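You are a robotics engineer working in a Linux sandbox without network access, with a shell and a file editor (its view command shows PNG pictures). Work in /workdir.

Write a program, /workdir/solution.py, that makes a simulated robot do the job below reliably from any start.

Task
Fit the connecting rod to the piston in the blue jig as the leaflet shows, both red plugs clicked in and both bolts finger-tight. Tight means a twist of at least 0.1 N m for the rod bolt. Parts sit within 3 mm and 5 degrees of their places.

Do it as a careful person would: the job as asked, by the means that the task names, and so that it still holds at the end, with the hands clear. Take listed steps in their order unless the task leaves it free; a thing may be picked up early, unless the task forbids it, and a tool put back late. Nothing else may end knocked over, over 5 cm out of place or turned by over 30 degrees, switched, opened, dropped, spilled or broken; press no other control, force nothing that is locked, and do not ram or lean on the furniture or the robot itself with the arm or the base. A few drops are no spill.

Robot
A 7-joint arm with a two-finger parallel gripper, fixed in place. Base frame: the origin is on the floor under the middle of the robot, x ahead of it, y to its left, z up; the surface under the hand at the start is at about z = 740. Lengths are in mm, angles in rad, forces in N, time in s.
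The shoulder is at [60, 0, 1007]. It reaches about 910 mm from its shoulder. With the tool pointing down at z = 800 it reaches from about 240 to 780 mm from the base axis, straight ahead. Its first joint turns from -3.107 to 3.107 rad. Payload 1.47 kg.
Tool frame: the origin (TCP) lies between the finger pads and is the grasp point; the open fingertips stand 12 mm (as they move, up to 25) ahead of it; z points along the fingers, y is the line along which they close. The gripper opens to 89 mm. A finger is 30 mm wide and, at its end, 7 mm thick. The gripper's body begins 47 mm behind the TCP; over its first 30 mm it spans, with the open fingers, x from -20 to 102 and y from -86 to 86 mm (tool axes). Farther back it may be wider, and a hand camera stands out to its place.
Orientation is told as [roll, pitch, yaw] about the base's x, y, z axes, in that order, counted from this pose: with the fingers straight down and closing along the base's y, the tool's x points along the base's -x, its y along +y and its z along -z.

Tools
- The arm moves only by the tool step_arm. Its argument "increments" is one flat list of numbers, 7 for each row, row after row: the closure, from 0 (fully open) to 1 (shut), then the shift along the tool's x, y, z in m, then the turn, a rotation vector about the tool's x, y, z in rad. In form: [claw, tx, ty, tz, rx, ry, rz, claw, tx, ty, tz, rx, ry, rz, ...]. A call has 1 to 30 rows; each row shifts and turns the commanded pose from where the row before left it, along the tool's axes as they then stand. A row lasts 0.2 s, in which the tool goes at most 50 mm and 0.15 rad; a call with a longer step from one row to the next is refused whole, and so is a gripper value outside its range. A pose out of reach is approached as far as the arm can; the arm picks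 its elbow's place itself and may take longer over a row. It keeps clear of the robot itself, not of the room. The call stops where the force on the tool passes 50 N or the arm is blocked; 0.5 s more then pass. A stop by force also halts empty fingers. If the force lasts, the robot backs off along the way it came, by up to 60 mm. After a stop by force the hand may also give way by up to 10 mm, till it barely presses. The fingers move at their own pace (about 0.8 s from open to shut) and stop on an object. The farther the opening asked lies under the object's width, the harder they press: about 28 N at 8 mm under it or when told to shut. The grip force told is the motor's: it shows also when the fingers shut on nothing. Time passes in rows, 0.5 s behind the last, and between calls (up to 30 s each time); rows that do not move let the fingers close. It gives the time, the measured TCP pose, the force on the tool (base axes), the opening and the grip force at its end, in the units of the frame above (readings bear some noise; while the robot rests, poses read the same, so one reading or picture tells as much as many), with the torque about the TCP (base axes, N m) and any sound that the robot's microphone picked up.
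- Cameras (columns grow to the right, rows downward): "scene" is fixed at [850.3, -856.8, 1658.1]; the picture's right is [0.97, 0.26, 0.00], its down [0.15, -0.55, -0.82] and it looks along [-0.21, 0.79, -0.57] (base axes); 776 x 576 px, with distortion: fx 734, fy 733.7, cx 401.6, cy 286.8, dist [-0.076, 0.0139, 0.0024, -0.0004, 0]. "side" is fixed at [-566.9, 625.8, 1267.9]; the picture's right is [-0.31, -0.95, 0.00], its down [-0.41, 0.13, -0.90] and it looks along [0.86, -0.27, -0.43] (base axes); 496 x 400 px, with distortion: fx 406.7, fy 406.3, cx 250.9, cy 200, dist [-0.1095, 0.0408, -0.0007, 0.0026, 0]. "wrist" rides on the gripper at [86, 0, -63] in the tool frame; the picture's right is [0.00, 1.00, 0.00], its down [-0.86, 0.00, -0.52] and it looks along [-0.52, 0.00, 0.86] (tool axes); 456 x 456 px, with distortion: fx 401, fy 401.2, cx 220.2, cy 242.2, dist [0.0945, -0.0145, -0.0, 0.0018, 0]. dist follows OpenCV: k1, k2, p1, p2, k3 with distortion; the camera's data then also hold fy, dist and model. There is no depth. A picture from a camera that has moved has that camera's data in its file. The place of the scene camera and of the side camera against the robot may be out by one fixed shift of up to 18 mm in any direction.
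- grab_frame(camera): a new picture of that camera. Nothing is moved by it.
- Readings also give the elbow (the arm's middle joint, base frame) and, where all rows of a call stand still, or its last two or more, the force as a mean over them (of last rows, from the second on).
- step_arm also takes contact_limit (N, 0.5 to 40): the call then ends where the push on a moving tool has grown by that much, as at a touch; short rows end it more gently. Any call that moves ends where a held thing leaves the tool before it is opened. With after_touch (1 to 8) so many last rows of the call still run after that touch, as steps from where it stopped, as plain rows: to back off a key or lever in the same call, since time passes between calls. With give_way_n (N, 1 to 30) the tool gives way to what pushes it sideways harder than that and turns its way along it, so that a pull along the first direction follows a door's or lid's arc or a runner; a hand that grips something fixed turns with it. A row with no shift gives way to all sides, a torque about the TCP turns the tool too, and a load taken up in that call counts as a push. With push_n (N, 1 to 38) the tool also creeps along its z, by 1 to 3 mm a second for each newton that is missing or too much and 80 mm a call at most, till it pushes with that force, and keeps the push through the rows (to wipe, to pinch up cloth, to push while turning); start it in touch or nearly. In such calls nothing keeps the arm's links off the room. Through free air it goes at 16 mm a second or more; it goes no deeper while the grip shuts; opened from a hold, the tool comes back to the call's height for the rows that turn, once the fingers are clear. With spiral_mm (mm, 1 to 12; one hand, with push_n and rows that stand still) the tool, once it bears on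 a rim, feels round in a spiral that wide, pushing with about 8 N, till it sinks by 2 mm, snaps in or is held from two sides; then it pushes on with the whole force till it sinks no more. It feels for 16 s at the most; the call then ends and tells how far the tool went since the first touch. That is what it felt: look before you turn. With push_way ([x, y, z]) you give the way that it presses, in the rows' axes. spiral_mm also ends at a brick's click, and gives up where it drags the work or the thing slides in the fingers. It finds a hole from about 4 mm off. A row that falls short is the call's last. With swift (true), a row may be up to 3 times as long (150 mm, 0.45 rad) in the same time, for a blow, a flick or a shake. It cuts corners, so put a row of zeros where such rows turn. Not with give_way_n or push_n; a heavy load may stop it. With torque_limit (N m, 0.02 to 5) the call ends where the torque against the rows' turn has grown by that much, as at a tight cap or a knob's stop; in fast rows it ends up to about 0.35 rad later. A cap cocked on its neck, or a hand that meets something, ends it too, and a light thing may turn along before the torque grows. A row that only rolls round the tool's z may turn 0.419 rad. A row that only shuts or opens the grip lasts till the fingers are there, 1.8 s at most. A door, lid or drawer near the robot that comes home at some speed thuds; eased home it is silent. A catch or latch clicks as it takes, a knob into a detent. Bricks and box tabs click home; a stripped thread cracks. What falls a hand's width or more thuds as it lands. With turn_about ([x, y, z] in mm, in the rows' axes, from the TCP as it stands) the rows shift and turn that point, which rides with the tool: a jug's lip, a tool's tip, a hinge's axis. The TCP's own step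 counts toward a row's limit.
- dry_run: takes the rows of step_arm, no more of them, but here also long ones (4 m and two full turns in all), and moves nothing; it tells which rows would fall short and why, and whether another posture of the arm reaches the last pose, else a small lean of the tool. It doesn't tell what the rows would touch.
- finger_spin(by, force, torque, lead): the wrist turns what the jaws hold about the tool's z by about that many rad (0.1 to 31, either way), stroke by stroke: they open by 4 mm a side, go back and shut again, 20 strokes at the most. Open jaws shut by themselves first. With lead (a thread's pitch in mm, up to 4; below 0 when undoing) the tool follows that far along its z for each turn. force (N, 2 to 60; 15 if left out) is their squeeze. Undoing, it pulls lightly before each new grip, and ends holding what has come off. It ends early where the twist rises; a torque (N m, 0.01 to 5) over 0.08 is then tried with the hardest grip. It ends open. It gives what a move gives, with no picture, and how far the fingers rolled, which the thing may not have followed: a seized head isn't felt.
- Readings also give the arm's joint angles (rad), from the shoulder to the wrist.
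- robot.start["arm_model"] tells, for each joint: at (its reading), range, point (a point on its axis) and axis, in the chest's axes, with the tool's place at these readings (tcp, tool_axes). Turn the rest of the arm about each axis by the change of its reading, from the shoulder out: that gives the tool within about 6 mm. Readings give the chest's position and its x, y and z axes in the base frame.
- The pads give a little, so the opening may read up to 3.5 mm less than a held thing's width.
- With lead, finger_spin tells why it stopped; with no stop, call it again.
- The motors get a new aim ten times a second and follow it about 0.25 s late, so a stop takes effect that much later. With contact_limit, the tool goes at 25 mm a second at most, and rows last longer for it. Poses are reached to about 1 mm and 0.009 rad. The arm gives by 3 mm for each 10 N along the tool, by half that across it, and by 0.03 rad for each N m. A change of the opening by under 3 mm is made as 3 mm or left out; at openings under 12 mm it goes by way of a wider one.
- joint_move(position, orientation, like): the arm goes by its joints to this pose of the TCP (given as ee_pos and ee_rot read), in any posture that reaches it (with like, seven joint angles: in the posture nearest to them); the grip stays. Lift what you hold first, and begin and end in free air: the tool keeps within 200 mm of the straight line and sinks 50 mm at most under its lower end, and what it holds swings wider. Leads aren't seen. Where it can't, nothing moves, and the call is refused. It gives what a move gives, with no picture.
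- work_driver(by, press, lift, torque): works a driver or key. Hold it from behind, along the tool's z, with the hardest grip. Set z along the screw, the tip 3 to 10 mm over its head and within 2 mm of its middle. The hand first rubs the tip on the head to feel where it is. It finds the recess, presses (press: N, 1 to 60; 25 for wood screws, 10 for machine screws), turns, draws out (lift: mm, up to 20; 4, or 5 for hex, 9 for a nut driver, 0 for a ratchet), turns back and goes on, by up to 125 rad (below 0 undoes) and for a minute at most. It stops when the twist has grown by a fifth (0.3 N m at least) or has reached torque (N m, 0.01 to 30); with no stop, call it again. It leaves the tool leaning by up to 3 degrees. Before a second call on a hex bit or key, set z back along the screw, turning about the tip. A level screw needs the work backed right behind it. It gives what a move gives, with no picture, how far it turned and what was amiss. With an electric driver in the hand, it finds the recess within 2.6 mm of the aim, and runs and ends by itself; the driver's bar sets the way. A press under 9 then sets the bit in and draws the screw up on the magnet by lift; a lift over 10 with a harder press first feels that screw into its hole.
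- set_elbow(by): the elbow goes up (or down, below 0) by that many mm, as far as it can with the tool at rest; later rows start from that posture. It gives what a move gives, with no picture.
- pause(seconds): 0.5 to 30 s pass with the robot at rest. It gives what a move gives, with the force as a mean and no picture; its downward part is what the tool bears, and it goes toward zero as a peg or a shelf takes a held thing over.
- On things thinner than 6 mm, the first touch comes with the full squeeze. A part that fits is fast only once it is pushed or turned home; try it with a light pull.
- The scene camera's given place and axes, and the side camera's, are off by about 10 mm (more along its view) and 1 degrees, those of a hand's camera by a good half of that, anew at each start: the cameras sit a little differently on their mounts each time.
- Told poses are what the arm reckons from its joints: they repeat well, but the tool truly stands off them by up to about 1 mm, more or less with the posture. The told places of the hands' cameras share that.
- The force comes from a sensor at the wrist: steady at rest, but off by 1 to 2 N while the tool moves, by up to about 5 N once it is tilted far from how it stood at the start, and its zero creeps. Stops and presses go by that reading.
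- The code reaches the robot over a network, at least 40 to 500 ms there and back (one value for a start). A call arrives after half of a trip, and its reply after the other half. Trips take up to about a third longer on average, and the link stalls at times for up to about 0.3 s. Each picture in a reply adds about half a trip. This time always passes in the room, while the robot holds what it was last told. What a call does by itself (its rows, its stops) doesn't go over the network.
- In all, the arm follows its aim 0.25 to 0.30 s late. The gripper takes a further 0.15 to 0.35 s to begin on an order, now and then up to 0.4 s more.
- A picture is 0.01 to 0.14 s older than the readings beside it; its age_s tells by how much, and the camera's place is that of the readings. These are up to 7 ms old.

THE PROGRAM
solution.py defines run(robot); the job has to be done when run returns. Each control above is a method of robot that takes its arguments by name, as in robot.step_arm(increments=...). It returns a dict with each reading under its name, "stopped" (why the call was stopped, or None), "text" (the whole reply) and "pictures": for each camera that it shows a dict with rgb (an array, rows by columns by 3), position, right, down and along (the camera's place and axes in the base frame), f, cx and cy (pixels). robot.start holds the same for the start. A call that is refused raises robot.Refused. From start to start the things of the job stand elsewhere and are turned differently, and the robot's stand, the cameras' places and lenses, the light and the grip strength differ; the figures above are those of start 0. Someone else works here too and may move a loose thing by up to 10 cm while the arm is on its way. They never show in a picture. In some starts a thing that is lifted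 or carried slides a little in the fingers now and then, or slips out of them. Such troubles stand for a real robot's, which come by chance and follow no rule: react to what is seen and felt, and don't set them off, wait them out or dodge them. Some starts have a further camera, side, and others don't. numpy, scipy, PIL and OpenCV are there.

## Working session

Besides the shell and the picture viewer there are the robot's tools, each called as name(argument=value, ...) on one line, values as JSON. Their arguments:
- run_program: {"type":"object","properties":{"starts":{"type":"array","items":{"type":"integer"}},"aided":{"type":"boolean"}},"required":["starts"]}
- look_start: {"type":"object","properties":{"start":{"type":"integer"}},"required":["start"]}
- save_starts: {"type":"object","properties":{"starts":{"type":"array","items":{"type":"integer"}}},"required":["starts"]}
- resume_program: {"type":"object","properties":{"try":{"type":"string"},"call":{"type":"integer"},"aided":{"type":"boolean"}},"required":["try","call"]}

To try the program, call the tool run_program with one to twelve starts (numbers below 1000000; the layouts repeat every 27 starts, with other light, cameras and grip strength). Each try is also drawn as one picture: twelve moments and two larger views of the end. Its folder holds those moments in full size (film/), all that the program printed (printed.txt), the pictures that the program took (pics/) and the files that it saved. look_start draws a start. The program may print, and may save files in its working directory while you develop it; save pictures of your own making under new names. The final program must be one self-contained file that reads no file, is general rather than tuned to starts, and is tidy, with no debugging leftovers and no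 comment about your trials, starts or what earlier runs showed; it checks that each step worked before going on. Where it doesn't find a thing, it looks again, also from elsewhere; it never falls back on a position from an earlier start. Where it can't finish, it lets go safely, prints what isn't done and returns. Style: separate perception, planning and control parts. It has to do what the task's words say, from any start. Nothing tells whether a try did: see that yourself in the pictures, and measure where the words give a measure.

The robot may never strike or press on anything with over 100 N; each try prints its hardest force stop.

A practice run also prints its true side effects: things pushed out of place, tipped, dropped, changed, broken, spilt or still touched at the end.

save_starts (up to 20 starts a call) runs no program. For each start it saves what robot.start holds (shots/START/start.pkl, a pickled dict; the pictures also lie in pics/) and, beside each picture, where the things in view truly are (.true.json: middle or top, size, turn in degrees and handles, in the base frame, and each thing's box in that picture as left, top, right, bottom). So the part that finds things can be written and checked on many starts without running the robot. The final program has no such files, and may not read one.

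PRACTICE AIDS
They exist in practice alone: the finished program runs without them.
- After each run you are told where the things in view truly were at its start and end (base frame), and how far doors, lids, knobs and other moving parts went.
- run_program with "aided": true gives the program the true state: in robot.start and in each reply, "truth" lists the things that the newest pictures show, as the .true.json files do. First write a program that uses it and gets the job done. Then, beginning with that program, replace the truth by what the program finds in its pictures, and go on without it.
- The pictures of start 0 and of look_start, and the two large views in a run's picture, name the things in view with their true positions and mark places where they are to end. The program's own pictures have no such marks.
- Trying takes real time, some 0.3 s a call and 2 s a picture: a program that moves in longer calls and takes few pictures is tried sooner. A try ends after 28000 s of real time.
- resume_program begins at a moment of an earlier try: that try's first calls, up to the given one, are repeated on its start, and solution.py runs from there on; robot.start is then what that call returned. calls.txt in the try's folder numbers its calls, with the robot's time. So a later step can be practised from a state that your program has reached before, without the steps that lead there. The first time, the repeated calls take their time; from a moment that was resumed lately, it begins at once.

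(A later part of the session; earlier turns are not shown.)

```bash
cd /workdir; cat src/q3_handler.py; cat src/q2_lookout.py
```

```text
class Load:
    """A part in the hand: `hold` is the tool's pose in the part's frame, `origin` the visit that picked it up."""

    def __init__(self, kind, hold, opening, origin):
        self.kind, self.hold, self.opening, self.origin = kind, hold, opening, origin

    @property
    def balls(self):
        return load_of(self.kind, self.hold)

    def part_at(self, tool):
        return Part(self.kind, tool @ inv(self.hold))


class Handler:
    """Picks parts up, carries them and sets them down. `unsure` are places where things may not lie as charted."""

    def __init__(self, arm, lookout):
        self.arm, self.lookout, self.scene, self.load, self.unsure = arm, lookout, lookout.scene, None, []

    def space(self, *without):
        return Space(self.arm.kinematics, self.scene.obstacles(*without))

    def go_aloft(self):
        """Draws the arm back, high over the bench."""
        q = np.array([heading(self.scene.jig[:3, 3]), -0.3, 0, 1.9, 0, np.pi - 1.6, 0])
        self.arm.travel(self.scene.obstacles(), self.arm.kinematics.forward(q)[0][0], q)

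    def approach(self, goal, posture, opening):
        """Brings the empty hand to the goal, with the jaws at the opening."""
        arm = self.arm
        if abs(opening - arm.opening) > 1:
            if min(self.space().margins(arm.q[None], round(jaws, 0))[0]
                   for jaws in np.linspace(arm.opening, opening, 5)[1:]) < 3:
                self.go_aloft()
            arm.set_jaws(opening)
        arm.travel(self.scene.obstacles(), goal, posture)

    def pick(self, part, views, visit):
        arm, scene, kind, others = self.arm, self.scene, part.kind, self.scene.bodies(part)
        self.approach(visit.empty, visit.empty_q, visit.opening)
        views = [*views, self.lookout.picture()]
        seen = best_fit(kind, [part.T], views[-1:], others, spread([1, 1, 1, 0.02, 0.02, 0.02]), (4, 2))
        if seen.share < 0.2 and seen.length > 15:
            raise Setback(f"the {kind.name} is no longer there")
        arm.true_up()
        if not arm.slide(visit.tool, 3, 5) and gap(arm.T, visit.tool)[0] > 2.5:
            arm.slide(visit.empty, 4, 12)
            self.unsure.append(part.middle)
            raise Setback(f"the hand met something on its way to the {kind.name}")
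        views += [self.lookout.picture()] * 2
        freedom = spread([1, 1, 0.2, 3e-4, 3e-4, 0.03] if part.lying else [1, 1, 1, 0.01, 0.01, 0.01])
        seen = best_fit(kind, [part.T], views, others, freedom, (4, 2))
        hold = clamped(kind, inv(arm.T) @ seen.T @ inv(part.T) @ visit.tool @ inv(visit.hold), visit.hold)
        arm.set_jaws(0)
        if not min(visit.width - 5, 3) < arm.opening < visit.width + 2.2:
            self.leave(visit)
            raise Setback(f"the jaws did not close on the {kind.name} as they should")
        scene.loose.remove(part)
        self.load = Load(kind, hold, arm.opening, visit)
        if not arm.shift(visit.loaded[:3, 3] - visit.tool[:3, 3], 4, 14) or not self.holds_load():
            raise Setback(f"the {kind.name} did not come up")

    def holds_load(self):
        return self.load is not None and self.arm.opening > 0.5 * self.load.opening

    def visit_with_load(self, seat, alike=None):
        seat = copy.copy(seat)
        seat.steepest += rad(8)
        return visit_with(self.space(), seat, Holds(self.load.hold, self.load.origin.width), alike)

    def carry(self, visit):
        """Brings the load to where it goes in at the visit."""
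        load = self.load
        if visit is None:
            raise Setback(f"the {load.kind.name} cannot be brought to its place as it is held")
        load.hold = visit.hold
        if np.all(np.less(gap(self.arm.aim, visit.loaded), (8, 0.12))):
            self.arm.slide(visit.loaded, 3, 12)
        else:
            self.arm.travel(self.scene.obstacles(), visit.loaded, visit.loaded_q, load.balls)
        if not self.holds_load():
            raise Setback(f"the {load.kind.name} slipped out")
        return visit

    def sight_load(self, view):
        """Corrects the hold by what the view shows of the load; tells whether it had slid markedly."""
        expected = self.load.part_at(view.tool)
        seen = in_hand(expected, view, self.scene.bodies())
        self.load.hold = inv(seen.T) @ view.tool
        distance, angle = seen.kind.misfit(seen.T, expected.T)
        return distance > 1.2 or angle > rad(2.5)

    def aim_by_sight(self, visit, view):
        """Moves the visit by as much as the view shows the jig to be off, and trues the hand up for it."""
        scene = self.scene
        marks = [scene.jig_body, scene.piston, *(part for part in scene.fitted.values() if part.kind in (ROD, CAP))]
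        visit.shift(common_shift(marks, view, scene.bodies() + ([self.load.part_at(view.tool)] if self.load else [])))
        self.arm.true_up()

    def line_up(self, seat):
        """Carries the load to its seat, and gives the visit as corrected by sight."""
        if not self.holds_load():
            raise Setback(f"the {seat.kind.name} slipped out")
        visit = self.carry(self.visit_with_load(seat))
        view = self.lookout.picture()
        if self.sight_load(view):
            anew = self.visit_with_load(seat, AS_IT_IS) or self.visit_with_load(seat)
            if anew or gap(self.load.hold, visit.hold)[1] > rad(5):
                visit, view = self.carry(anew), self.lookout.picture()
        visit.shift(apply(visit.tool @ inv(visit.hold), seat.kind.mesh.middle) - self.load.part_at(visit.tool).middle)
        self.aim_by_sight(visit, view)
        return visit

    def advance(self, visit, way, beyond, touch):
        """Goes in at the visit till a touch, at most so far beyond it; tells how far short of it the tool stays."""
        if self.short_of(visit, way) < 16 or self.arm.slide(shifted(visit.tool, -way * 14), 2.5, touch):
            self.arm.slide(shifted(visit.tool, way * beyond), 1.2, touch)
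        return self.short_of(visit, way)

    def short_of(self, visit, way):
        return (visit.tool[:3, 3] - self.arm.T[:3, 3]) @ way

    def peck(self, visit, way):
        """Lifts the load off a rim and tries it at places close by; moves the visit to where it sinks in, if any."""
        arm, rim = self.arm, self.short_of(visit, way)
        for offset in pecks(self.load.kind, visit.tool):
            arm.shift(-way * (rim + 3 - self.short_of(visit, way)), 3, 20)
            arm.slide(shifted(visit.tool, offset - way * (rim + 3)), 2, 10)
            arm.shift(way * 8, 1.2, 4)
            if not self.holds_load():
                break
            if self.short_of(visit, way) < max(rim - 2.5, 1.8):
                visit.shift(offset)
                return True
        return False

    def leave(self, visit):
        self.load = None
        self.arm.set_jaws(visit.opening)
        self.arm.shift(visit.empty[:3, 3] - visit.tool[:3, 3], 4, 10)

    def set_down(self, visit):
        """Lowers the load onto what is under it and lets it go, as a loose part."""
        if self.advance(visit, -Z, 0 if visit.gap else 5, 4) > 13:
            self.arm.slide(visit.loaded, 4, 12)
            raise Setback(f"something is in the way of the {self.load.kind.name}")
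        part = self.load.part_at(shifted(self.arm.T, -Z * visit.gap))
        part.share = 1.0
        self.scene.loose.append(part)
        self.leave(visit)

    def shove(self, part, wanted=None):
        """Pushes a part out of a tight place, by a shift that is wanted; tells whether there was a way to."""
        arm, load, space = self.arm, self.load, self.space(part)
        pushers = [Rake(load.kind, load.hold, load.origin.width)] if load else [Fingertips(0.0), Fingertips(88.0)]
        plan = plan_shove(space, part, filter(wanted or np.any, roomier_shifts(space, part)), pushers)
        if plan is None:
            return False
        pusher, start, posture, by = plan
        if load:
            arm.travel(self.scene.obstacles(), start, posture, load.balls)
            self.unsure.append(part.middle + by)
            self.rake(by)
        else:
            self.approach(start, posture, pusher.opening)
            arm.true_up()
            arm.shift(by, 2, 8)
        went = (arm.T[:3, 3] - start[:3, 3]) @ unit(by)
        part.T = shifted(part.T, unit(by) * max(went - pusher.sway, 0))
        arm.shift(-unit(by) * np.clip(went, 0, 8), 2, 15)
        return True

    def holds_firmly(self):
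        """Whether the load, by the look of it, still sits in the jaws as it was taken."""
        if not self.holds_load():
            return False
        self.sight_load(self.lookout.picture())
        distance, angle = gap(self.load.hold, self.load.origin.hold)
        return distance < 3 and angle < rad(3)

    def rake(self, by):
        """Pushes with the load, a short way at a time, as long as it stays firm in the jaws."""
        legs = math.ceil(np.linalg.norm(by) / 15)
        for leg in range(legs):
            if not self.holds_firmly():
                return
            if not leg:
                self.arm.true_up()
            if not self.arm.shift(by / legs, 2, 4.5):
                return

    def fetch(self, seat, boldness):
        """Takes a part in such a way that it can go to the seat, by way of the bench if need be."""
        onward = 0 * Z
        for _ in range(6):
            part, views = self.lookout.locate(seat)
            transfer = Transfer(self.space(part), self.scene.jig, part, seat, boldness)
            if not transfer.has_way_in:
                raise Setback("the hand cannot get at its place")
            plan = transfer.by_grips()
            if plan is None:
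                plan = transfer.anyhow()
                doubtful, before = plan is None or boldness % 1 or aslant(plan[0].tool), part.middle
                if doubtful and self.shove(part, lambda by: by @ onward >= 0):
                    onward = part.middle - before
                    continue
            if plan is None:
                raise Setback(f"there is no way to take the {part.kind.name}")
            visit, goal = plan
            self.pick(part, views, visit)
            if goal is seat:
                return
            self.set_down(self.carry(self.visit_with_load(goal)))
        raise Setback(f"no good hold on the {seat.kind.name} was found")

    def recover(self):
        """Ends with an empty hand and a true chart: puts a load back, or looks for one that was lost."""
        arm, load = self.arm, self.load
        if load is not None:
            arm.rest(4)
            if self.holds_load():
                if gap(arm.aim, load.origin.tool)[0] > gap(load.origin.loaded, load.origin.tool)[0] + 3:
                    arm.travel(self.scene.obstacles(), load.origin.loaded, load.origin.loaded_q, load.balls)
                self.set_down(load.origin)
            elif load.kind is ROD:
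                self.load, self.scene.rod_fell, arm.bumped = None, True, True
            else:
                self.load = None
                self.lookout.search(load.kind, load.part_at(arm.T).middle)
        if arm.bumped:
            arm.bumped, self.unsure = False, [None]
        while self.unsure:
            self.lookout.search(None, self.unsure.pop())


class Lookout:
    """Takes the wrist camera to where it is needed, and keeps the scene up to date."""

    def __init__(self, arm):
        self.arm, self.mount, self.scene = arm, np.eye(4), None
        self.camera = View(arm.robot.start["pictures"]["wrist"], arm.T, arm.opening)

    def picture(self):
        self.camera = self.arm.picture(self.mount)
        return self.camera

    def tour(self, obstacles, points, screens, targets, distances, want, most, slants=(0, 20, 40)):
        """Pictures, aimed at the targets from the distances, that show each of the points from `want` sides."""
        space, camera, views = Space(self.arm.kinematics, obstacles), copy.copy(self.camera), []
        camera.opening = self.arm.opening
        options = viewpoints(space, camera, targets, distances, slants)
        for T, q in plan_looks(camera, self.arm.q, options, points, screens, np.mean(distances[:2]), want, most):
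            with contextlib.suppress(Setback):
                self.arm.travel(obstacles, T, q)
                views.append(self.picture())
        return views

    def close_look(self, body, count=2, slants=(20, 40)):
        scene = self.scene
        points = apply(body.T, thinned(body.mesh.points, body.mesh.radius))
        distances = np.array([170, 230, 310]) + max(body.mesh.radius - 35, 0)
        return self.tour(scene.obstacles(), points, scene.bodies(body), [body.middle], distances, count, count, slants)

    def _look_round_for_jig(self):
        kinematics = self.arm.kinematics
        for face in sorted(span(-1.5, 1.5, 0.5), key=lambda face: abs(face - self.arm.q[0])):
            q = np.array([face, -0.3, 0, 1.7, 0, np.pi - 1.4, 0])
            self.arm.travel([], kinematics.forward(q)[0][0], q)
            jig = rough_jig([self.picture()])
            if jig is not None:
                return jig
        raise Setback("the blue jig is nowhere to be seen")

    def _look_over_bench(self, jig, obstacles, screens):
        return self.tour(obstacles, apply(jig, grid(span(-460, 600, 40), span(-160, 140, 50), [10])), screens,
                         apply(jig, grid(span(-400, 500, 100), (0, 70), [0])), (330, 400), 3.5, 16)

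    def survey(self, use_fixed_cameras):
        """Finds the jig, the true place of the wrist camera, and all that stands on the bench."""
        pictures, self.mount = self.arm.robot.start["pictures"], np.eye(4)
        jig = rough_jig([View(picture) for picture in pictures.values()]) if use_fixed_cameras else None
        jig = self._look_round_for_jig() if jig is None else jig
        corners, middle = thinned(JIG.points, 50), np.array([0, 0, 70])
        views = self.tour([Body(UNSEEN, jig)], apply(jig, corners), [], [apply(jig, middle)], (300, 380), 4, 4)
        jig = rough_jig(views)
        if jig is None:
            raise Setback("the blue jig is not where it seemed to be")
        self.mount, jig = first_calibration(jig, views)
        views += self._look_over_bench(jig, [Body(UNSEEN, jig)], [Body(JIG, jig)])
        self.mount, jig = calibrated(self.mount, jig, views, (6, 4, 2, 2))
        scene = Scene(jig)
        scene.chart_fixtures(views)
        if jig_evidence(jig, views) < 0.28 or "stand" not in scene.fixtures:
            raise Setback("the pictures of the jig and the rod's stand do not agree")
        close = self.tour([*scene.obstacles(), Body(LOW_THINGS, jig)], apply(jig, corners),
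                          scene.bodies(scene.jig_body), apply(jig, grid([0], [0], (60, 165))), (150, 200), 4, 5,
                          (20, 40, 60))
        self.mount, jig = calibrated(self.mount, jig, views + close, (4, 2, 2))
        self.scene = Scene(jig)
        self.scene.chart_fixtures(views + close)
        self._follow_up(self.scene.review(views + close))

    def _follow_up(self, doubts, kind=None):
        """Looks closely at unexplained spots, as long as parts (of the kind) are lacking."""
        for spot in doubts[:4]:
            if self.scene.lacking()[kind] if kind else self.scene.lacking():
                self.scene.review(self.close_look(Part(PIN, pose(spot + 12 * Z)), 3))

    def search(self, kind, around=None):
        """Looks for parts of a kind: near a place, or else all over the bench."""
        scene = self.scene
        obstacles = [*scene.obstacles(), Body(LOW_THINGS, scene.jig)]
        if around is None:
            views = self._look_over_bench(scene.jig, obstacles, scene.bodies())
            scene.chart_fixtures(views)
        else:
            middle = apply(inv(scene.jig), around) * [1, 1, 0] + 10 * Z
            points = middle + grid(span(-120, 120, 30), span(-120, 120, 30), [0])
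            points = points[in_box(points[:, :2], *BENCH) & (np.linalg.norm(points - middle, axis=1) < 125)]
            targets = apply(scene.jig, middle + grid((-50, 0, 50), (-50, 0, 50), [0]))
            views = self.tour(obstacles, apply(scene.jig, points), scene.bodies(), targets, (280, 350), 3.5, 6)
        self._follow_up(scene.review(views), kind)

    def locate(self, seat):
        """A loose part for the seat, freshly measured, and the views of it; after a vain search, less is asked."""
        scene, searched = self.scene, False
        for _ in range(6):
            if scene.candidates(seat):
                part = scene.candidates(seat)[0]
                views = self.close_look(part)
                if not views or scene.confirm(part, views):
                    return part, views
                self.search(seat.kind, part.middle)
            elif not searched:
                self.search(seat.kind)
                searched = True
        scene.bars[seat.kind] = max(scene.bars[seat.kind] - 0.04, 0.23)
        raise Setback(f"no {seat.kind.name} is to be seen")
```

```bash
cd /workdir; cat src/d5_parts.py src/d6_scene.py src/p2_room.py; cat t79.py; cat dev.py
```

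```text
def stir_of(chart, clues):
    """Where on the chart the views agree that something unknown lies, from 0 to 1."""
    disc, stirs = cv2.getStructuringElement(cv2.MORPH_ELLIPSE, (15, 15)), []
    for clue in clues:
        colourful = np.maximum(likeness(clue.tints, "red", 0.3), likeness(clue.tints, "yellow", 0.3))
        stir = np.maximum(clue.edges.max(0), colourful)
        stirs.append(cv2.GaussianBlur(cv2.morphologyEx(stir, cv2.MORPH_CLOSE, disc), (0, 0), 2))
    views, masks = [clue.view for clue in clues], [clue.open for clue in clues]
    found = []
    for height in (6, 15, 26):
        layers = chart.layers(views, stirs, masks, height)
        found.append(middle_values(layers, 0.25) * (np.isfinite(layers).sum(0) > 1))
    return cv2.GaussianBlur(np.max(found, axis=0), (0, 0), 1)


def colour_error(part, clues):
    """How far the middle tint of the pixels that the part would cover is from its own."""
    tints = np.concatenate([clue.tints[clue.view.silhouette([part]) & clue.open] for clue in clues])
    return np.linalg.norm(np.median(tints, axis=0) - TINTS[part.kind.colour]) if len(tints) else 0.0


def shows_colour(clues, spot, colour):
    around = (spot + grid(span(-14, 14, 2), span(-14, 14, 2), [12]))[None]
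    shares = [np.mean(likeness(sample(clue.tints, clue.view.project(around)), colour, 0.3) > 0.6) for clue in clues]
    return np.median(shares) > 0.04


def convincing(kind):
    """The share of its edges that has to show, for a part to be believed.

    Its colour may speak for it, and of a sleeve often little but the bore stands out from the bench.
    """
    return 0.27 if kind.colour != "grey" else 0.3 if kind is SLEEVE else 0.35


def possible(part, others, jig):
    """Whether a part could lie as it was found: on the bench, resting on something, and not charted already."""
    skin = apply(part.T, part.kind.skin)
    sunk = min(body.mesh.distance(apply(inv(body.T), skin), 5).min() for body in others)
    known = any(body.mesh is part.mesh and np.linalg.norm(body.middle - part.middle) < 5 for body in others)
    return -2.5 < sunk < 3 and not known and in_box(apply(inv(jig), part.middle)[:2], *BENCH)


def credit(part, lacking, bars):
    """By how much a part that has just been found shows better than it has to: the odder it is, the more is asked."""
    odd = not part.lying and part.kind.colour not in ("red", "yellow")
    return part.share - bars[part.kind] - 0.07 * odd - 0.15 * (lacking[part.kind] <= 0)


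def recognise(spot, clues, others, floors, jig, lacking):
    """The parts that could explain the clues near the spot, lying on or between the floors."""
    views, guesses = [clue.view for clue in clues], []
    for kind in STOCK:
        if (kind is not ROD or lacking[ROD] > 0) and shows_colour(clues, spot, kind.colour):
            reach, step = (56, 4) if kind is ROD else (min(kind.mesh.radius, 36), 2)
            shifts = grid(span(-reach, reach, step), span(-reach, reach, step), floors)
            shifts = shifts[np.hypot(*shifts[:, :2].T) <= reach]
            found = [best_shift(Part(kind, shifted(T, spot)), clues[:4], others, shifts) for T in kind.lies]
            guesses += [(support, Part(kind, T)) for support, T in sorted(found, key=lambda guess: -guess[0])[:3]]
    parts = [measured(part, views, others, jig[2, 3], (6, 4, 2, 2))
             for _, part in sorted(guesses, key=lambda guess: -guess[0])[:9]]
    return [part for part in parts if possible(part, others, jig) and colour_error(part, clues) < 0.3]


def find_parts(chart, views, white, solid, flat, lacking, bars):
    """The parts that the views show besides the known bodies, and the unexplained spots, the likeliest first.

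    Faint traces are followed only while parts are lacking. `bars` holds the convincing share for each kind.
    """
    clues = {view: Clues(view, white, solid, flat) for view in views}
    stir, found, doubts = stir_of(chart, list(clues.values())), [], []
    lacking = collections.Counter(lacking)
    while stir.max() > (0.3 if +lacking else 0.55) and len(doubts) < (14 if +lacking else 3):
        spot, others = chart.points[np.unravel_index(np.argmax(stir), stir.shape)], [*solid, *flat, *found]
        stir[np.linalg.norm(chart.points - spot, axis=2) < 16] = 0
        near = [clues[view] for view in nearest_views(views, spot + 12 * Z, others, 6)]
        raised = any(body.mesh.distance(apply(inv(body.T), spot + 6 * Z), 40) < 40
                     for body in flat if body.mesh is not BENCH_TOP)
        floors = (0, 4, 8, 11.5) if raised else (0,)
        parts = recognise(spot, near, others, floors, chart.jig, lacking) if len(near) > 1 else []
        credible = [part for part in parts if credit(part, lacking, bars) > 0]
        if not credible:
            doubts.append((max([part.share for part in parts if lacking[part.kind] > 0] + [0.17]), spot))
            continue
        part = max(credible, key=lambda part: (part.share - 0.24) * part.length)
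        found.append(part)
        lacking[part.kind] -= 1
        for height in (5, 15, 26):
            stir[part.mesh.distance(apply(inv(part.T), chart.points + height * Z), 20) < 18] = 0
        for clue in clues.values():
            clue.explain(part)
    return found, [spot for _, spot in sorted(doubts, key=lambda doubt: -doubt[0])]


def clamped(kind, local, hold):
    """The hold once the jaws have shut on a part that stood at local: they centre it and leave it only its swivel."""
    middle = apply(local, kind.mesh.middle) * [1, 0, 1]
    R = turn(Y * rotvec((local @ hold)[:3, :3])[1]) @ hold[:3, :3].T
    return inv(pose(middle - R @ kind.mesh.middle, R))


def between_pads(part, view, others, searching=False):
    """The part as the view shows it, if it can only have slid or swivelled between the pads."""
    axes, local = view.tool[:3, :3], apply(inv(view.tool) @ part.T, part.mesh.points)
    beyond = np.hypot(np.maximum(np.abs(local[:, 0]) - 14, 0), np.maximum(local[:, 2] - fingertip(view.opening) + 1, 0))
    pivot = np.average(part.mesh.points, axis=0, weights=np.exp(-beyond))
    moves = grid([0], [0], [0], [0], (-0.1, 0, 0.1) if part.kind is BOLT else [0], [0])
    if searching:
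        moves = grid((-5, 0, 5), [0], span(-4, 11, 5), [0], span(-0.45, 0.45, 0.15), [0])
    starts = [stepped(part.T, np.kron(np.eye(2), axes) @ move, pivot) for move in moves]
    return best_fit(part.kind, starts, [view], others, spread([0.6, 0.3, 0.6, 0.004, 0.04, 0.004], axes), pivot=pivot)


def in_hand(part, view, others):
    """The held part as the view shows it: off its place only across the line of sight, unless it has clearly slid."""
    axes = frame_from(unit(part.middle - view.position), view.tool[:3, 1])
    plain = best_fit(part.kind, [part.T], [view], others, spread([2, 0.3, 0.05, 0.002, 0.002, 0.002], axes))
    slid = between_pads(part, view, others)
    if slid.share < 0.3:
        wider = between_pads(part, view, others, True)
        slid = wider if wider.share > max(slid.share + 0.1, 0.38) else slid
    seen = slid if slid.share > 1.14 * plain.share else plain
    return seen if seen.share > 0.2 else part


def seated(seat, views, others, play=0.4):
    """The part in or over its seat as the views show it; in doubt, it is taken to be in."""
    within = best_fit(seat.kind, [seat.T], views, others, spread([play, play, 0.4, 0.01, 0.01, 0.01]), (4, 2, 2))
    raised = [seat.short(rise) for rise in (0, 3, 6, 10)]
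    anyhow = best_fit(seat.kind, raised, views, others, spread([2, 2, 3, 0.1, 0.1, 0.1]))
    return within if within.share > 0.92 * anyhow.share else anyhow


def shell_offset(seat, views, others):
    """How far a shell stands shifted along the bore's axis, and turned about it."""
    freedom = spread([1.5, 0.4, 0.4, 0.04, 0.004, 0.01], seat.T[:3, :3])
    starts = [Body(SHELL.mesh, seat.T @ spin(X, rad(roll))) for roll in span(-21, 21, 3)]
    fits = [Body(SHELL.mesh, fitted(start, views, others, freedom, (3, 2, 2), np.zeros(3))) for start in starts]
    best = max(fits, key=lambda fit: evidence(fit, views, others, 0.8)[0])
    offset = inv(seat.T) @ best.T
    return offset[0, 3], rotvec(offset[:3, :3])[0]


def common_shift(bodies, view, others):
    """The small shift of all the bodies that lays their edges best on those of the view."""
    outlines = [Outline(view, body, [*(other for other in others if other is not body), *view.fingers])
                for body in bodies]
    rows = [(outline.pull, *outline.search(4), outline.weights) for outline in outlines]
    return settle(*map(np.concatenate, zip(*rows)), np.eye(3) / 0.5 ** 2, np.zeros(3), 4)[0]


class Scene:
    """What is known of the bench: the jig, the fixtures, the loose parts and, by their seats, the fitted ones."""

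    def __init__(self, jig):
        self.jig, self.white = jig, np.zeros(2)
        self.jig_body, self.piston = Body(JIG, jig), Body(PISTON, jig)
        self.fixtures, self.loose, self.fitted, self.rod_fell = {}, [], {}, False
        self.bars = {kind: convincing(kind) for kind in STOCK}

    def bodies(self, *without):
        known = [self.jig_body, self.piston, *self.fixtures.values(), *self.loose, *self.fitted.values()]
        return [body for body in known if body not in without]

    def obstacles(self, *without):
        unseen = [] if "leaflet" in self.fixtures else [Body(LEFT_END, self.jig)]
        return [*self.bodies(*without), *unseen, Body(ROOM, self.jig)]

    def lacking(self):
        known = collections.Counter(part.kind for part in [*self.loose, *self.fitted.values()])
        return collections.Counter(STOCK) - known

    def chart_fixtures(self, views):
        self.white, found = find_fixtures(self.jig, views)
        self.fixtures.update(found)
        if "stand" in self.fixtures and self.lacking()[ROD]:
            self.loose.append(Part(ROD, self.fixtures["stand"].T @ pose((0, 0, STAND_HEIGHT))))

    def confirm(self, part, views):
        """Fits a loose part to the views, or forgets it if they don't show it; tells which."""
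        found = measured(part, views, self.bodies(part), self.jig[2, 3])
        if found.share < self.bars[part.kind]:
            self.loose.remove(part)
            return False
        part.T, part.share, part.lying = found.T, found.share, found.lying
        return True

    def review(self, views):
        """Brings the loose parts up to date with the views; gives the spots that stay unexplained."""
        if len(views) < 2:
            return []
        for part in [part for part in self.loose if part.kind is not ROD or self.rod_fell]:
            near = nearest_views(views, part.middle, self.bodies(part), 5)
            if len(near) > 1:
                self.confirm(part, near)
        flat = [self.jig_body, Body(BENCH_TOP, self.jig), *(b for b in self.fixtures.values() if b.mesh is not LEAFLET)]
        solid = self.bodies(*flat)
        found, doubts = find_parts(Chart(self.jig), views, self.white, solid, flat, self.lacking(), self.bars)
        self.loose += found
        return doubts

    def candidates(self, seat):
        """The loose parts that could fill the seat: the surest first, and of these the one turned most like it."""
        parts = sorted((part for part in self.loose if part.kind is seat.kind), key=lambda part: -part.share)
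        wanted = STOCK[seat.kind] - sum(part.kind is seat.kind for part in self.fitted.values())
        return sorted(parts[:wanted], key=lambda part: seat.kind.misfit(part.T, seat.T)[1]) + parts[wanted:]


class Balls:
    """A cluster of balls that stands for a piece of the robot, or for what it carries."""

    def __init__(self, *sets):
        self.centres = np.concatenate([centres for _, centres in sets])
        self.radii = np.concatenate([np.full(len(centres), float(radius)) for radius, centres in sets])
        self.middle = (self.centres.min(0) + self.centres.max(0)) / 2
        self.bound = np.max(np.linalg.norm(self.centres - self.middle, axis=1) + self.radii)

    def clearance(self, poses, bodies, cap):
        """Least distance, up to cap, of the cluster from the bodies at each of the poses."""
        least = np.full(len(poses), float(cap))
        middles = poses[:, :3, :3] @ self.middle + poses[:, :3, 3]
        for body in bodies:
            reach = self.bound + cap
            near = np.flatnonzero(body.mesh.distance(apply(inv(body.T), middles), reach + 1) < reach)
            for index in np.array_split(near, 1 + len(near) // 2000) if len(near) else ():
                local = inv(body.T) @ poses[index]
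                points = self.centres @ local[:, :3, :3].transpose(0, 2, 1) + local[:, None, :3, 3]
                found = body.mesh.distance(points, self.radii.max() + cap) - self.radii
                least[index] = np.minimum(least[index], found.min(1))
        return least


def both_sides(points):
    return np.concatenate([points, points * [1, -1, 1]])


@functools.lru_cache(None)
def blades(opening):
    """The thin ends of the fingers, which have to go close to things."""
    half, tip = opening / 2, fingertip(opening)
    points = grid(span(-15.4, 15.4, 3.85), (half, half + 3.7, half + 7.4), tip - span(0, 16, 4))
    skin = (np.abs(points[:, 0]) > 15) | (np.abs(points[:, 1] - half - 3.7) > 1) | (points[:, 2] > tip - 1)
    return Balls((0, both_sides(points[skin])),
                 (6, both_sides(grid((-10.5, -3.5, 3.5, 10.5), [half + 6.5], tip - span(22, 43, 7)))))


@functools.lru_cache(None)
def bulk(opening):
    """The rest of the hand: knuckles, body, camera and wrist."""
    half, tip = opening / 2, fingertip(opening)
    link = math.asin((half - 9) / 55) + rad(24.4)
    knuckle = np.array([0, 29.5 + 55.5 * math.sin(link), -93 + 55.5 * math.cos(link)])
    links = np.concatenate([np.linspace(end, knuckle, 5) for end in ([0, 35, -91], [0, half + 22, tip - 61])])
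    return [Balls((10, both_sides(links)), (10, both_sides(grid((-6, 6), [half + 11], [tip - 50])))),
            Balls((13, grid((-9, 9), span(-38, 38, 19), [-59])), (28, grid([0], (-24, 0, 24), [-90])),
                  (37, grid([0], (-12, 12), [-125])), (14, grid([-43], (-6, 6), (-90, -108))),
                  (8, grid([12], span(-36, 36, 12), [-39])), (12, grid([17], span(-32, 32, 16), (-59, -78)))),
            Balls((19, grid([90], (-3, 3), [-82])), (12, np.linspace([45, 0, -121], [75, 0, -98], 3))),
            Balls((44, grid([0], [0], span(-215, -165, 25))), (55, grid([0], [0], [-245])))]


def load_of(kind, hold):
    """A part that is held with the tool at `hold` in its own frame."""
    return Balls((0, apply(inv(hold), kind.skin)))


class Space:
    """Tells how clear of a set of bodies the robot stays."""

    def __init__(self, kinematics, bodies):
        self.kinematics = kinematics
        self.bodies = [*bodies, Body(PEDESTAL, np.eye(4))]

    def of_bulk(self, poses, opening, cap):
        least = np.full(len(poses), float(cap))
        for balls in bulk(opening):
            index = np.flatnonzero(least > 0)
            found = balls.clearance(poses[index], [*self.bodies, Body(TRUNK, np.eye(4))], cap)
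            least[index] = np.minimum(least[index], found)
        return least

    def of_blades(self, poses, opening, cap):
        return blades(opening).clearance(poses, self.bodies, cap)

    def of_arm(self, q, cap):
        _, joints, _ = self.kinematics.forward(q)
        elbow, wrist, neck = joints[:, 3], joints[:, 5], joints[:, 6]
        shares = np.linspace(0, 1, 6)[:, None, None]
        centres = np.concatenate([elbow + shares * (wrist - elbow), [(wrist + neck) / 2]])
        radii = np.array([105, 95, 85, 75, 70, 70, 65])[:, None]
        found = [body.mesh.distance(apply(inv(body.T), centres), 105 + cap) - radii for body in self.bodies]
        found.append(TRUNK.distance(centres[3:], 105 + cap) - 40)
        return np.minimum(np.concatenate(found).min(0), cap)

    def margins(self, q, opening, load=None, poses=None, cap=15):
        """Least clearance of the whole robot and its load in each of the postures."""
        poses = self.kinematics.forward(q)[0] if poses is None else poses
        found = [self.of_bulk(poses, opening, cap + 2) - 2, self.of_blades(poses, opening, cap), self.of_arm(q, cap)]
        if load is not None:
            found.append(load.clearance(poses, self.bodies, cap))
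        return np.min(found, axis=0)

    def postures(self, goals):
        """The easiest free posture for each tool pose, and its cost, which is infinite without one."""
        best, costs = np.zeros((len(goals), 7)), np.full(len(goals), np.inf)
        index = np.flatnonzero(self.kinematics.in_reach(goals))
        for swing, bend in ((0, 1.4), (0, -0.7), (0.7, 1.0), (-0.7, 1.0)):
            if not len(index):
                break
            q, reached = self.kinematics.solve(goals[index], swing, bend)
            room = self.of_arm(q, 25)
            cost = np.where(reached & (room > 3), self.kinematics.strain(q) + 0.003 * (25 - room) ** 2, np.inf)
            better = cost < costs[index]
            best[index[better]], costs[index[better]] = q[better], cost[better]
            index = index[(costs[index] > 0.5) & (q[:, 3] > 0.9)]
        return best, costs

    def line(self, q, start, end, opening, load=None, least=0.5):
        """The posture at the end of a straight move from posture q, or None if it is not free."""
        count = 2 + int(np.dot(gap(start, end), (1, 150)) / 6)
        poses = np.array([between(start, end, s) for s in np.linspace(0, 1, count)])
        path, reached = self.kinematics.refine(poses, np.tile(q, (count, 1)))
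        if not reached.all() or not self.kinematics.within_limits(path[1:]).all():
            return None
        if np.abs(np.diff(path, axis=0)).max() > 0.15:
            return None
        margins = self.margins(path, opening, load, poses, cap=5)
        return path[-1] if margins.min() > min(least, margins[0] - 0.3, max(margins[-1] - 0.3, 0.5)) else None


from lib import *
import lib,re,inspect
src=open('src/p4b_rough.py').read(); c=src[src.index('def climb'):src.index('def crowding')].replace('    order = np.argsort(scores)\n','    order = np.argsort(scores); BEST[:]=[faults[order[0]],poses[order[0]],q[order[0]],(faults==0).sum()]\n')
lib.BEST=BEST=[]; exec(c,lib.__dict__)
kin,s=restore('073_start153',91); J=s.jig; Ji=inv(J)
part=min(s.loose,key=lambda p:np.linalg.norm(apply(Ji,p.middle)-[8,113,8])); rod=[p for p in s.loose if p.kind is ROD][0]; s.loose.remove(rod)
sp=Space(kin,s.obstacles(part)); hold=pickle.load(open('v/rodhold.pkl','rb'))
pu=Rake(ROD,hold,24.)
for a in sys.argv[1:]:
    by=J[:3,:2]@np.array(a.split(','),float); t=time.time()
    r=plan_shove(sp,part,[by],[pu]); f,T,q,n=BEST; nd=.8*by
    rooms=lambda T:[round(float(x[0]),1) for x in (sp.of_blades(T[None],24.,9),*(b.clearance(T[None],sp.bodies,9) for b in bulk(24.)),pu.load.clearance(shifted(T,4*Z)[None],sp.bodies,9),kin.slack(T[None]))]
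    print(a,bool(r),'fault %.1f n %d'%(f,n),apply(Ji,T[:3,3]).round(),desc(T,J),'nose',apply(Ji@T,pu.nose).round(),'rooms',rooms(T),rooms(shifted(T,nd)),'arm %.0f'%sp.of_arm(q[None],30)[0],'elbow %.2f'%q[3],'%.0fs'%(time.time()-t),flush=True)


# ---- development only ----
import pickle,json,time,traceback,sys
LOG=open('log.txt','w'); SHOTS=[]; G={'J':np.eye(4),'calls':0,'clock':0,'depth':0}; START={}; T00=time.time()
np.set_printoptions(precision=2,suppress=True,linewidth=170)
def L(*a): LOG.write('  '*G['depth']+' '.join(map(str,a))+'\n'); LOG.flush()
def rel(J,T):
    D=inv(J)@T; return '%s r%s'%(D[:3,3].round(1),np.degrees(rotvec(D[:3,:3])).round(1))
def at(p): return apply(inv(G['J']),p).round(1)
def desc(T):
    D=inv(G['J'])@T; return '%s tilt %.0f lean %.0f cam %.0f'%(D[:3,3].round(1),np.degrees(np.arccos(np.clip(-D[2,2],-1,1))),np.degrees(np.arcsin(D[2,1])),np.degrees(heading(D[:3,0])))
def pdesc(p): return '%s %s %s %.2f'%(p.kind.name,at(p.T[:3,3]),'lying' if p.lying else 'z%s'%(G['J'][:3,:3].T@p.T[:3,2]).round(2),p.share)
def wrap(owner,name,after=None,before=None,nest=False):
    f=getattr(owner,name) if owner else globals()[name]
    def g(*a,**k):
        pre=before(*a,**k) if before else None
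        G['depth']+=nest; t=time.process_time()
        try: r=f(*a,**k)
        finally: G['depth']-=nest
        G['dt']=time.process_time()-t
        try: after and after(r,pre,*a,**k)
        except SystemError: raise
        except Exception as e: L('log error',name,repr(e))
        return r
    setattr(owner,name,g) if owner else globals().__setitem__(name,g)
def shot(v,_,arm,mount):
    f=sys._getframe(2); tag=[]
    while f and len(tag)<2:
        if f.f_code.co_name not in('picture','<listcomp>','g','tour','close_look'): tag.append(f.f_code.co_name)
        f=f.f_back
    v.tag='%d %s'%(len(SHOTS),' '.join(tag)); v.n=len(SHOTS)
    SHOTS.append(dict(jpg=cv2.imencode('.png',v.rgb)[1],lens=dict(f=v.focal[0],fy=v.focal[1],cx=v.centre[0],cy=v.centre[1],dist=v.dist,position=v.told[:3,3],right=v.told[:3,0],down=v.told[:3,1],along=v.told[:3,2]),tag=v.tag,tool=v.tool,opening=v.opening,mount=mount,truth=G.get('truth'),call=G['calls'],
        bodies=[(next(k for k,m in MESHES.items() if m is b.mesh),b.T) for b in G['lookout'].scene.bodies()] if G.get('lookout') and G['lookout'].scene else [], load=G.get('handler') and G['handler'].load and (G['handler'].load.kind.name,G['handler'].load.hold)))
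MESHES={'jig':JIG,'piston':PISTON,'stand':STAND,'wide':WIDE_BOARD,'narrow':NARROW_BOARD,'leaflet':LEAFLET,**{k.name:k.mesh for k in STOCK}}
def N(): return '[c%d p%d]'%(G['calls'],len(SHOTS)-1)
def st(a): return '%s F%s op %.1f %s'%(at(a.T[:3,3]),(a.force@G['J'][:3,:3]).round(1),a.opening,(a.stopped or '').split(': ')[-1][:45])
wrap(Arm,'picture',shot)
def noted(r,_,a,reply):
    G['clock']=reply.get('clock',0); G['moment']=reply.get('moment')
    for l in reply.get('text','').split('\n'):
        if l.startswith('heard'): L('***',l,N())
wrap(Arm,'_note',noted)
wrap(Arm,'slide',lambda r,_,a,goal,step,touch: r or L('touch',touch,st(a),'to go %.1f'%gap(a.T,goal)[0],N()))
wrap(Arm,'feel_in',lambda r,p,a,way,f,s: L('spiral',f,s,'moved',((a.T[:3,3]-p)@G['J'][:3,:3]).round(1),st(a),N()),lambda a,*k:a.T[:3,3])
wrap(Arm,'screw',lambda r,_,a,*k: L('screw',r,G.get('rolled'),st(a),N()))
wrap(Arm,'stroke',lambda r,p,a,*k: L('stroke',r,'q7 %.2f'%a.q[6],st(a),'%.1f s real %.0f'%(G['clock']-p[0],time.time()-p[1])),lambda *a:(G['clock'],time.time()))
wrap(Arm,'true_up',lambda r,p,a: (p[0]>.8 or p[1]>.012) and L('true_up %.1f %.3f -> %.1f %.3f'%(*p,*gap(a.T,a.aim))),lambda a:gap(a.T,a.aim))
wrap(Router,'route',lambda r,_,*a: (r is None or G['dt']>1.5) and L('route',''.join('L' if l[2] else 'J' for l in r) if r else None,'%.0fs'%G['dt']))
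wrap(Lookout,'__init__',lambda r,_,s,a: G.update(lookout=s)); wrap(Handler,'__init__',lambda r,_,s,*a: G.update(handler=s))
wrap(Scene,'__init__',lambda r,_,s,jig: G.update(J=jig))
wrap(None,'calibrated',lambda r,_,m,j,V,*a: len(V)>4 and L('cal',rel(j,r[1]),'mount',rel(np.eye(4),r[0]),len(V)))
wrap(Scene,'chart_fixtures',lambda r,_,s,V: L('fixtures',*['%s %s'%(k,at(b.T[:3,3]).round()[:2]) for k,b in s.fixtures.items()],'%.0fs'%G['dt']))
wrap(Scene,'review',lambda r,p,s,V: L('review',len(V),'new:','; '.join(pdesc(x) for x in s.loose if x not in p),'doubts',[at(x).round()[:2].tolist() for x in r],'lacking',[k.name for k in s.lacking()],'%.0fs'%G['dt'],N()),lambda s,V:list(s.loose),True)
wrap(Scene,'confirm',lambda r,p,s,part,V: L('confirm',r,pdesc(part),'by %.1f mm %.1f deg'%tuple(np.array(part.kind.misfit(p,part.T))*[1,57.3]),N()),lambda s,part,V:part.T)
wrap(Lookout,'search',None,lambda s,k,around=None: L('search',k and k.name,None if around is None else at(around)),True)
for n_ in('by_grips','anyhow'): wrap(Transfer,n_,lambda r,_,t,n_=n_: L('plan' if n_=='by_grips' else 'ROUGH',r and (desc(r[0].tool),'w %.1f op %.0f'%(r[0].width,r[0].opening),'' if r[1] is t.place.seat else 'STAGE %s'%at(r[1].T[:3,3])),'%.0fs'%G['dt']))
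wrap(None,'plan_shove',lambda r,*a: L('SHOVE',pdesc(a[2]),r and (desc(r[1]),r[0].opening,(r[3]@G['J'][:3,:2]).round()),'%.0fs'%G['dt']))
wrap(Handler,'pick',lambda r,p,h,part,V,v: L('picked op %.1f refit %.1f mm %.1f deg'%(h.arm.opening,*np.array(part.kind.misfit(inv(v.hold),inv(h.load.hold)))*[1,57.3]),N()),lambda h,part,*a:part.T)
wrap(Handler,'carry',lambda v,_,h,seat: L('carried',desc(v.tool),'gap',v.gap,'op',v.opening,N()))
wrap(Handler,'peck',lambda r,p,h,v,w: L('PECK',r,((v.tool[:3,3]-p)@G['J'][:3,:3]).round(1),st(h.arm),N()),lambda h,v,w:v.tool[:3,3])
wrap(Job,'clamp',lambda r,_,j,n,*a: L('CLAMP',n,N()))
wrap(None,'shell_offset',lambda r,_,seat,*a: L('ROLL %.1f shift %.1f'%(math.degrees(r[1]),r[0]),TR(SHELL,apply(seat.T,SHELL.mesh.middle)),'%.0fs'%G['dt'],N()))
wrap(None,'in_hand',lambda r,_,part,view,*a: L('pads %.2f'%r.share,(drift(inv(view.tool)@r.T,inv(view.tool)@part.T,part.mesh.middle)*[1,1,1,57.3,57.3,57.3]).round(1)[::2][:2],'%.1f deg'%(57.3*drift(inv(view.tool)@r.T,inv(view.tool)@part.T,part.mesh.middle)[4]),TR(part.kind,r.middle),'p%d'%view.n))
wrap(None,'common_shift',lambda r,*a: L('jig seen',(r@G['J'][:3,:3]).round(1)))
wrap(Handler,'advance',lambda r,_,h,*a: L('advanced short %.1f'%r,st(h.arm),N()))
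wrap(Handler,'leave',lambda r,_,h,*a: L('left',st(h.arm),N()))
wrap(Handler,'recover',None,lambda h: h.load and L('recover',st(h.arm),N()))
wrap(None,'seated',lambda r,_,seat,*a: L('check %.2f'%r.share,rel(pose(seat.T[:3,3],G['J'][:3,:3]),pose(r.T[:3,3],r.T[:3,:3]@seat.T[:3,:3].T@G['J'][:3,:3])),TR(seat.kind,r.middle),N()))
NAMES={ROD:'connecting rod',CAP:'rod bearing cap',PIN:'gudgeon pin',SHELL:'bearing shell',CORE:'yellow transit core',SLEEVE:'dowel sleeve',PLUG:'red pin plug',BOLT:'rod bolt'}
def TR(kind,p):
    c=[t for t in G.get('truth') or [] if t['name']==NAMES[kind]]
    if not c: return ''
    t=min(c,key=lambda t:np.linalg.norm(t['centre']-p)); return 'true %s tilt %s'%(((t['centre']-p)@G['J'][:3,:3]).round(0),t.get('tilt'))
def FINAL():
    s=G['lookout'].scene
    if s and G.get('seen'): L('FINAL',*['%s %s/%s;'%(n,((t['centre']-p.middle)@G['J'][:3,:3]).round(0).astype(int),t.get('tilt')) for n,p in s.fitted.items() for t in sorted([t for t in G['seen'].get(NAMES[p.kind],[])],key=lambda t:np.linalg.norm(t['centre']-p.middle))[:1] if p.kind in(SHELL,CORE,PIN)])
def fitting(j,name,seat,b):
    G['depth']=0; L('==',name,b,N(),'clock %.0f real %.0f cpu %.0f'%(G['clock'],time.time()-T00,time.process_time()))
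    pickle.dump(dict(state=snapshot(j)),open('state_%d.pkl'%G['calls'],'wb'))
def snapshot(j):
    s=j.scene; P=lambda p:(p.kind.name,p.T,p.share,p.lying)
    return dict(jig=s.jig,white=s.white,mount=j.lookout.mount,fixtures={k:b.T for k,b in s.fixtures.items()},loose=[P(p) for p in s.loose],fitted={k:P(p) for k,p in s.fitted.items()},to_do=list(j.to_do),aim=j.arm.aim,asked=j.arm.asked,start=START)
wrap(Job,'fit',None,fitting,True)
def setback(r,_,s,*a):
    L('!!!',*a,N()); G['fails']=G.get('fails',0)+1
    G['unseen']=G.get('unseen',0)+('is to be seen' in a[0])
    if G['unseen']>1 or G['fails']>14: raise SystemError('dev stop')
wrap(Setback,'__init__',setback)
_run=run
def print(*a,**k):
    import builtins; builtins.print(*a,**k); e=sys.exc_info()[1]
    if e is not None and not isinstance(e,(Setback,SystemError)): L('CRASH',traceback.format_exc())
def run(robot):
    START.update({k:v for k,v in robot.start.items() if k!='pictures'}); G['truth']=robot.start.get('truth')
    def spy(f):
        def g(**k):
            if time.time()-G.setdefault('t0',time.time())>globals().get('LIMIT',5000): raise SystemError('dev stop')
            G['calls']+=1; r=f(**k); G['truth']=r.get('truth',G['truth']); G['rolled']=r.get('fingers rolled')
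            for t in r.get('truth') or []:
                if t['name']=='bearing shell' and np.linalg.norm(at(np.array(t['centre']))-[0,0,209])<6 and t['tilt']!=G.get('tilt'):
                    G['tilt']=t['tilt']; L('TILT',180-t['tilt'],sys._getframe(2).f_code.co_name,sys._getframe(3).f_code.co_name,N())
            for n in {t['name'] for t in r.get('truth') or []}: G.setdefault('seen',{})[n]=[t for t in r['truth'] if t['name']==n]
            return r
        return g
    for n in('step_arm','joint_move','grab_frame','finger_spin'): setattr(robot,n,spy(getattr(robot,n)))
    try:
        if 'RESUME' not in globals(): _run(robot)
        else:
            S=pickle.load(open(RESUME,'rb'))['state']; START.update(S['start']); K={k.name:k for k in STOCK}; G['calls']=int(RESUME.split('_')[-1][:-4])
            r=robot.pause(seconds=.5); robot.start={**S['start'],**r,'pictures':robot.grab_frame(camera='wrist')['pictures']}
            def P(n,*a): return Part(K[n],*a)
            arm=Arm(robot); arm.aim,arm.asked=(S['aim'],S['asked']) if gap(arm.T,S['aim'])[0]<4 else (arm.T,arm.opening); lo=Lookout(arm); lo.mount=S['mount']; lo.camera.T=lo.camera.told@lo.mount; s=lo.scene=Scene(S['jig']); s.white=S['white']
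            s.fixtures={k:Body(MESHES[k.split()[0]],T) for k,T in S['fixtures'].items()}; s.loose=[P(*p) for p in S['loose']]; s.fitted={k:P(*p) for k,p in S['fitted'].items()}
            job=Job(arm,lo); job.to_do=list(S['to_do'][:STEPS]); globals().get('experiment',lambda j:0)(job); job.work(); job.withdraw(); print('left',list(job.to_do))
    except SystemError: print('dev stop')
    except Exception as e: L(traceback.format_exc()); print('CRASH',repr(e))
    finally:
        G['depth']=0; FINAL(); L('end',N(),'clock %.0f real %.0f cpu %.0f'%(G['clock'],time.time()-T00,time.process_time()))
        pickle.dump(dict(shots=SHOTS,start=START,jig=G['J'],mount=G['lookout'].mount),open('shots.pkl','wb'))
wrap(None,'is_stuck',lambda r,_,s,p: G['dt']>6 and L('SHOVE? stuck',r,pdesc(p),'%.0fs'%G['dt']))
wrap(Handler,'holds_firmly',lambda r,_,h: r or L('!!! not firm',gap(h.load.hold,h.load.origin.hold),N()))
```

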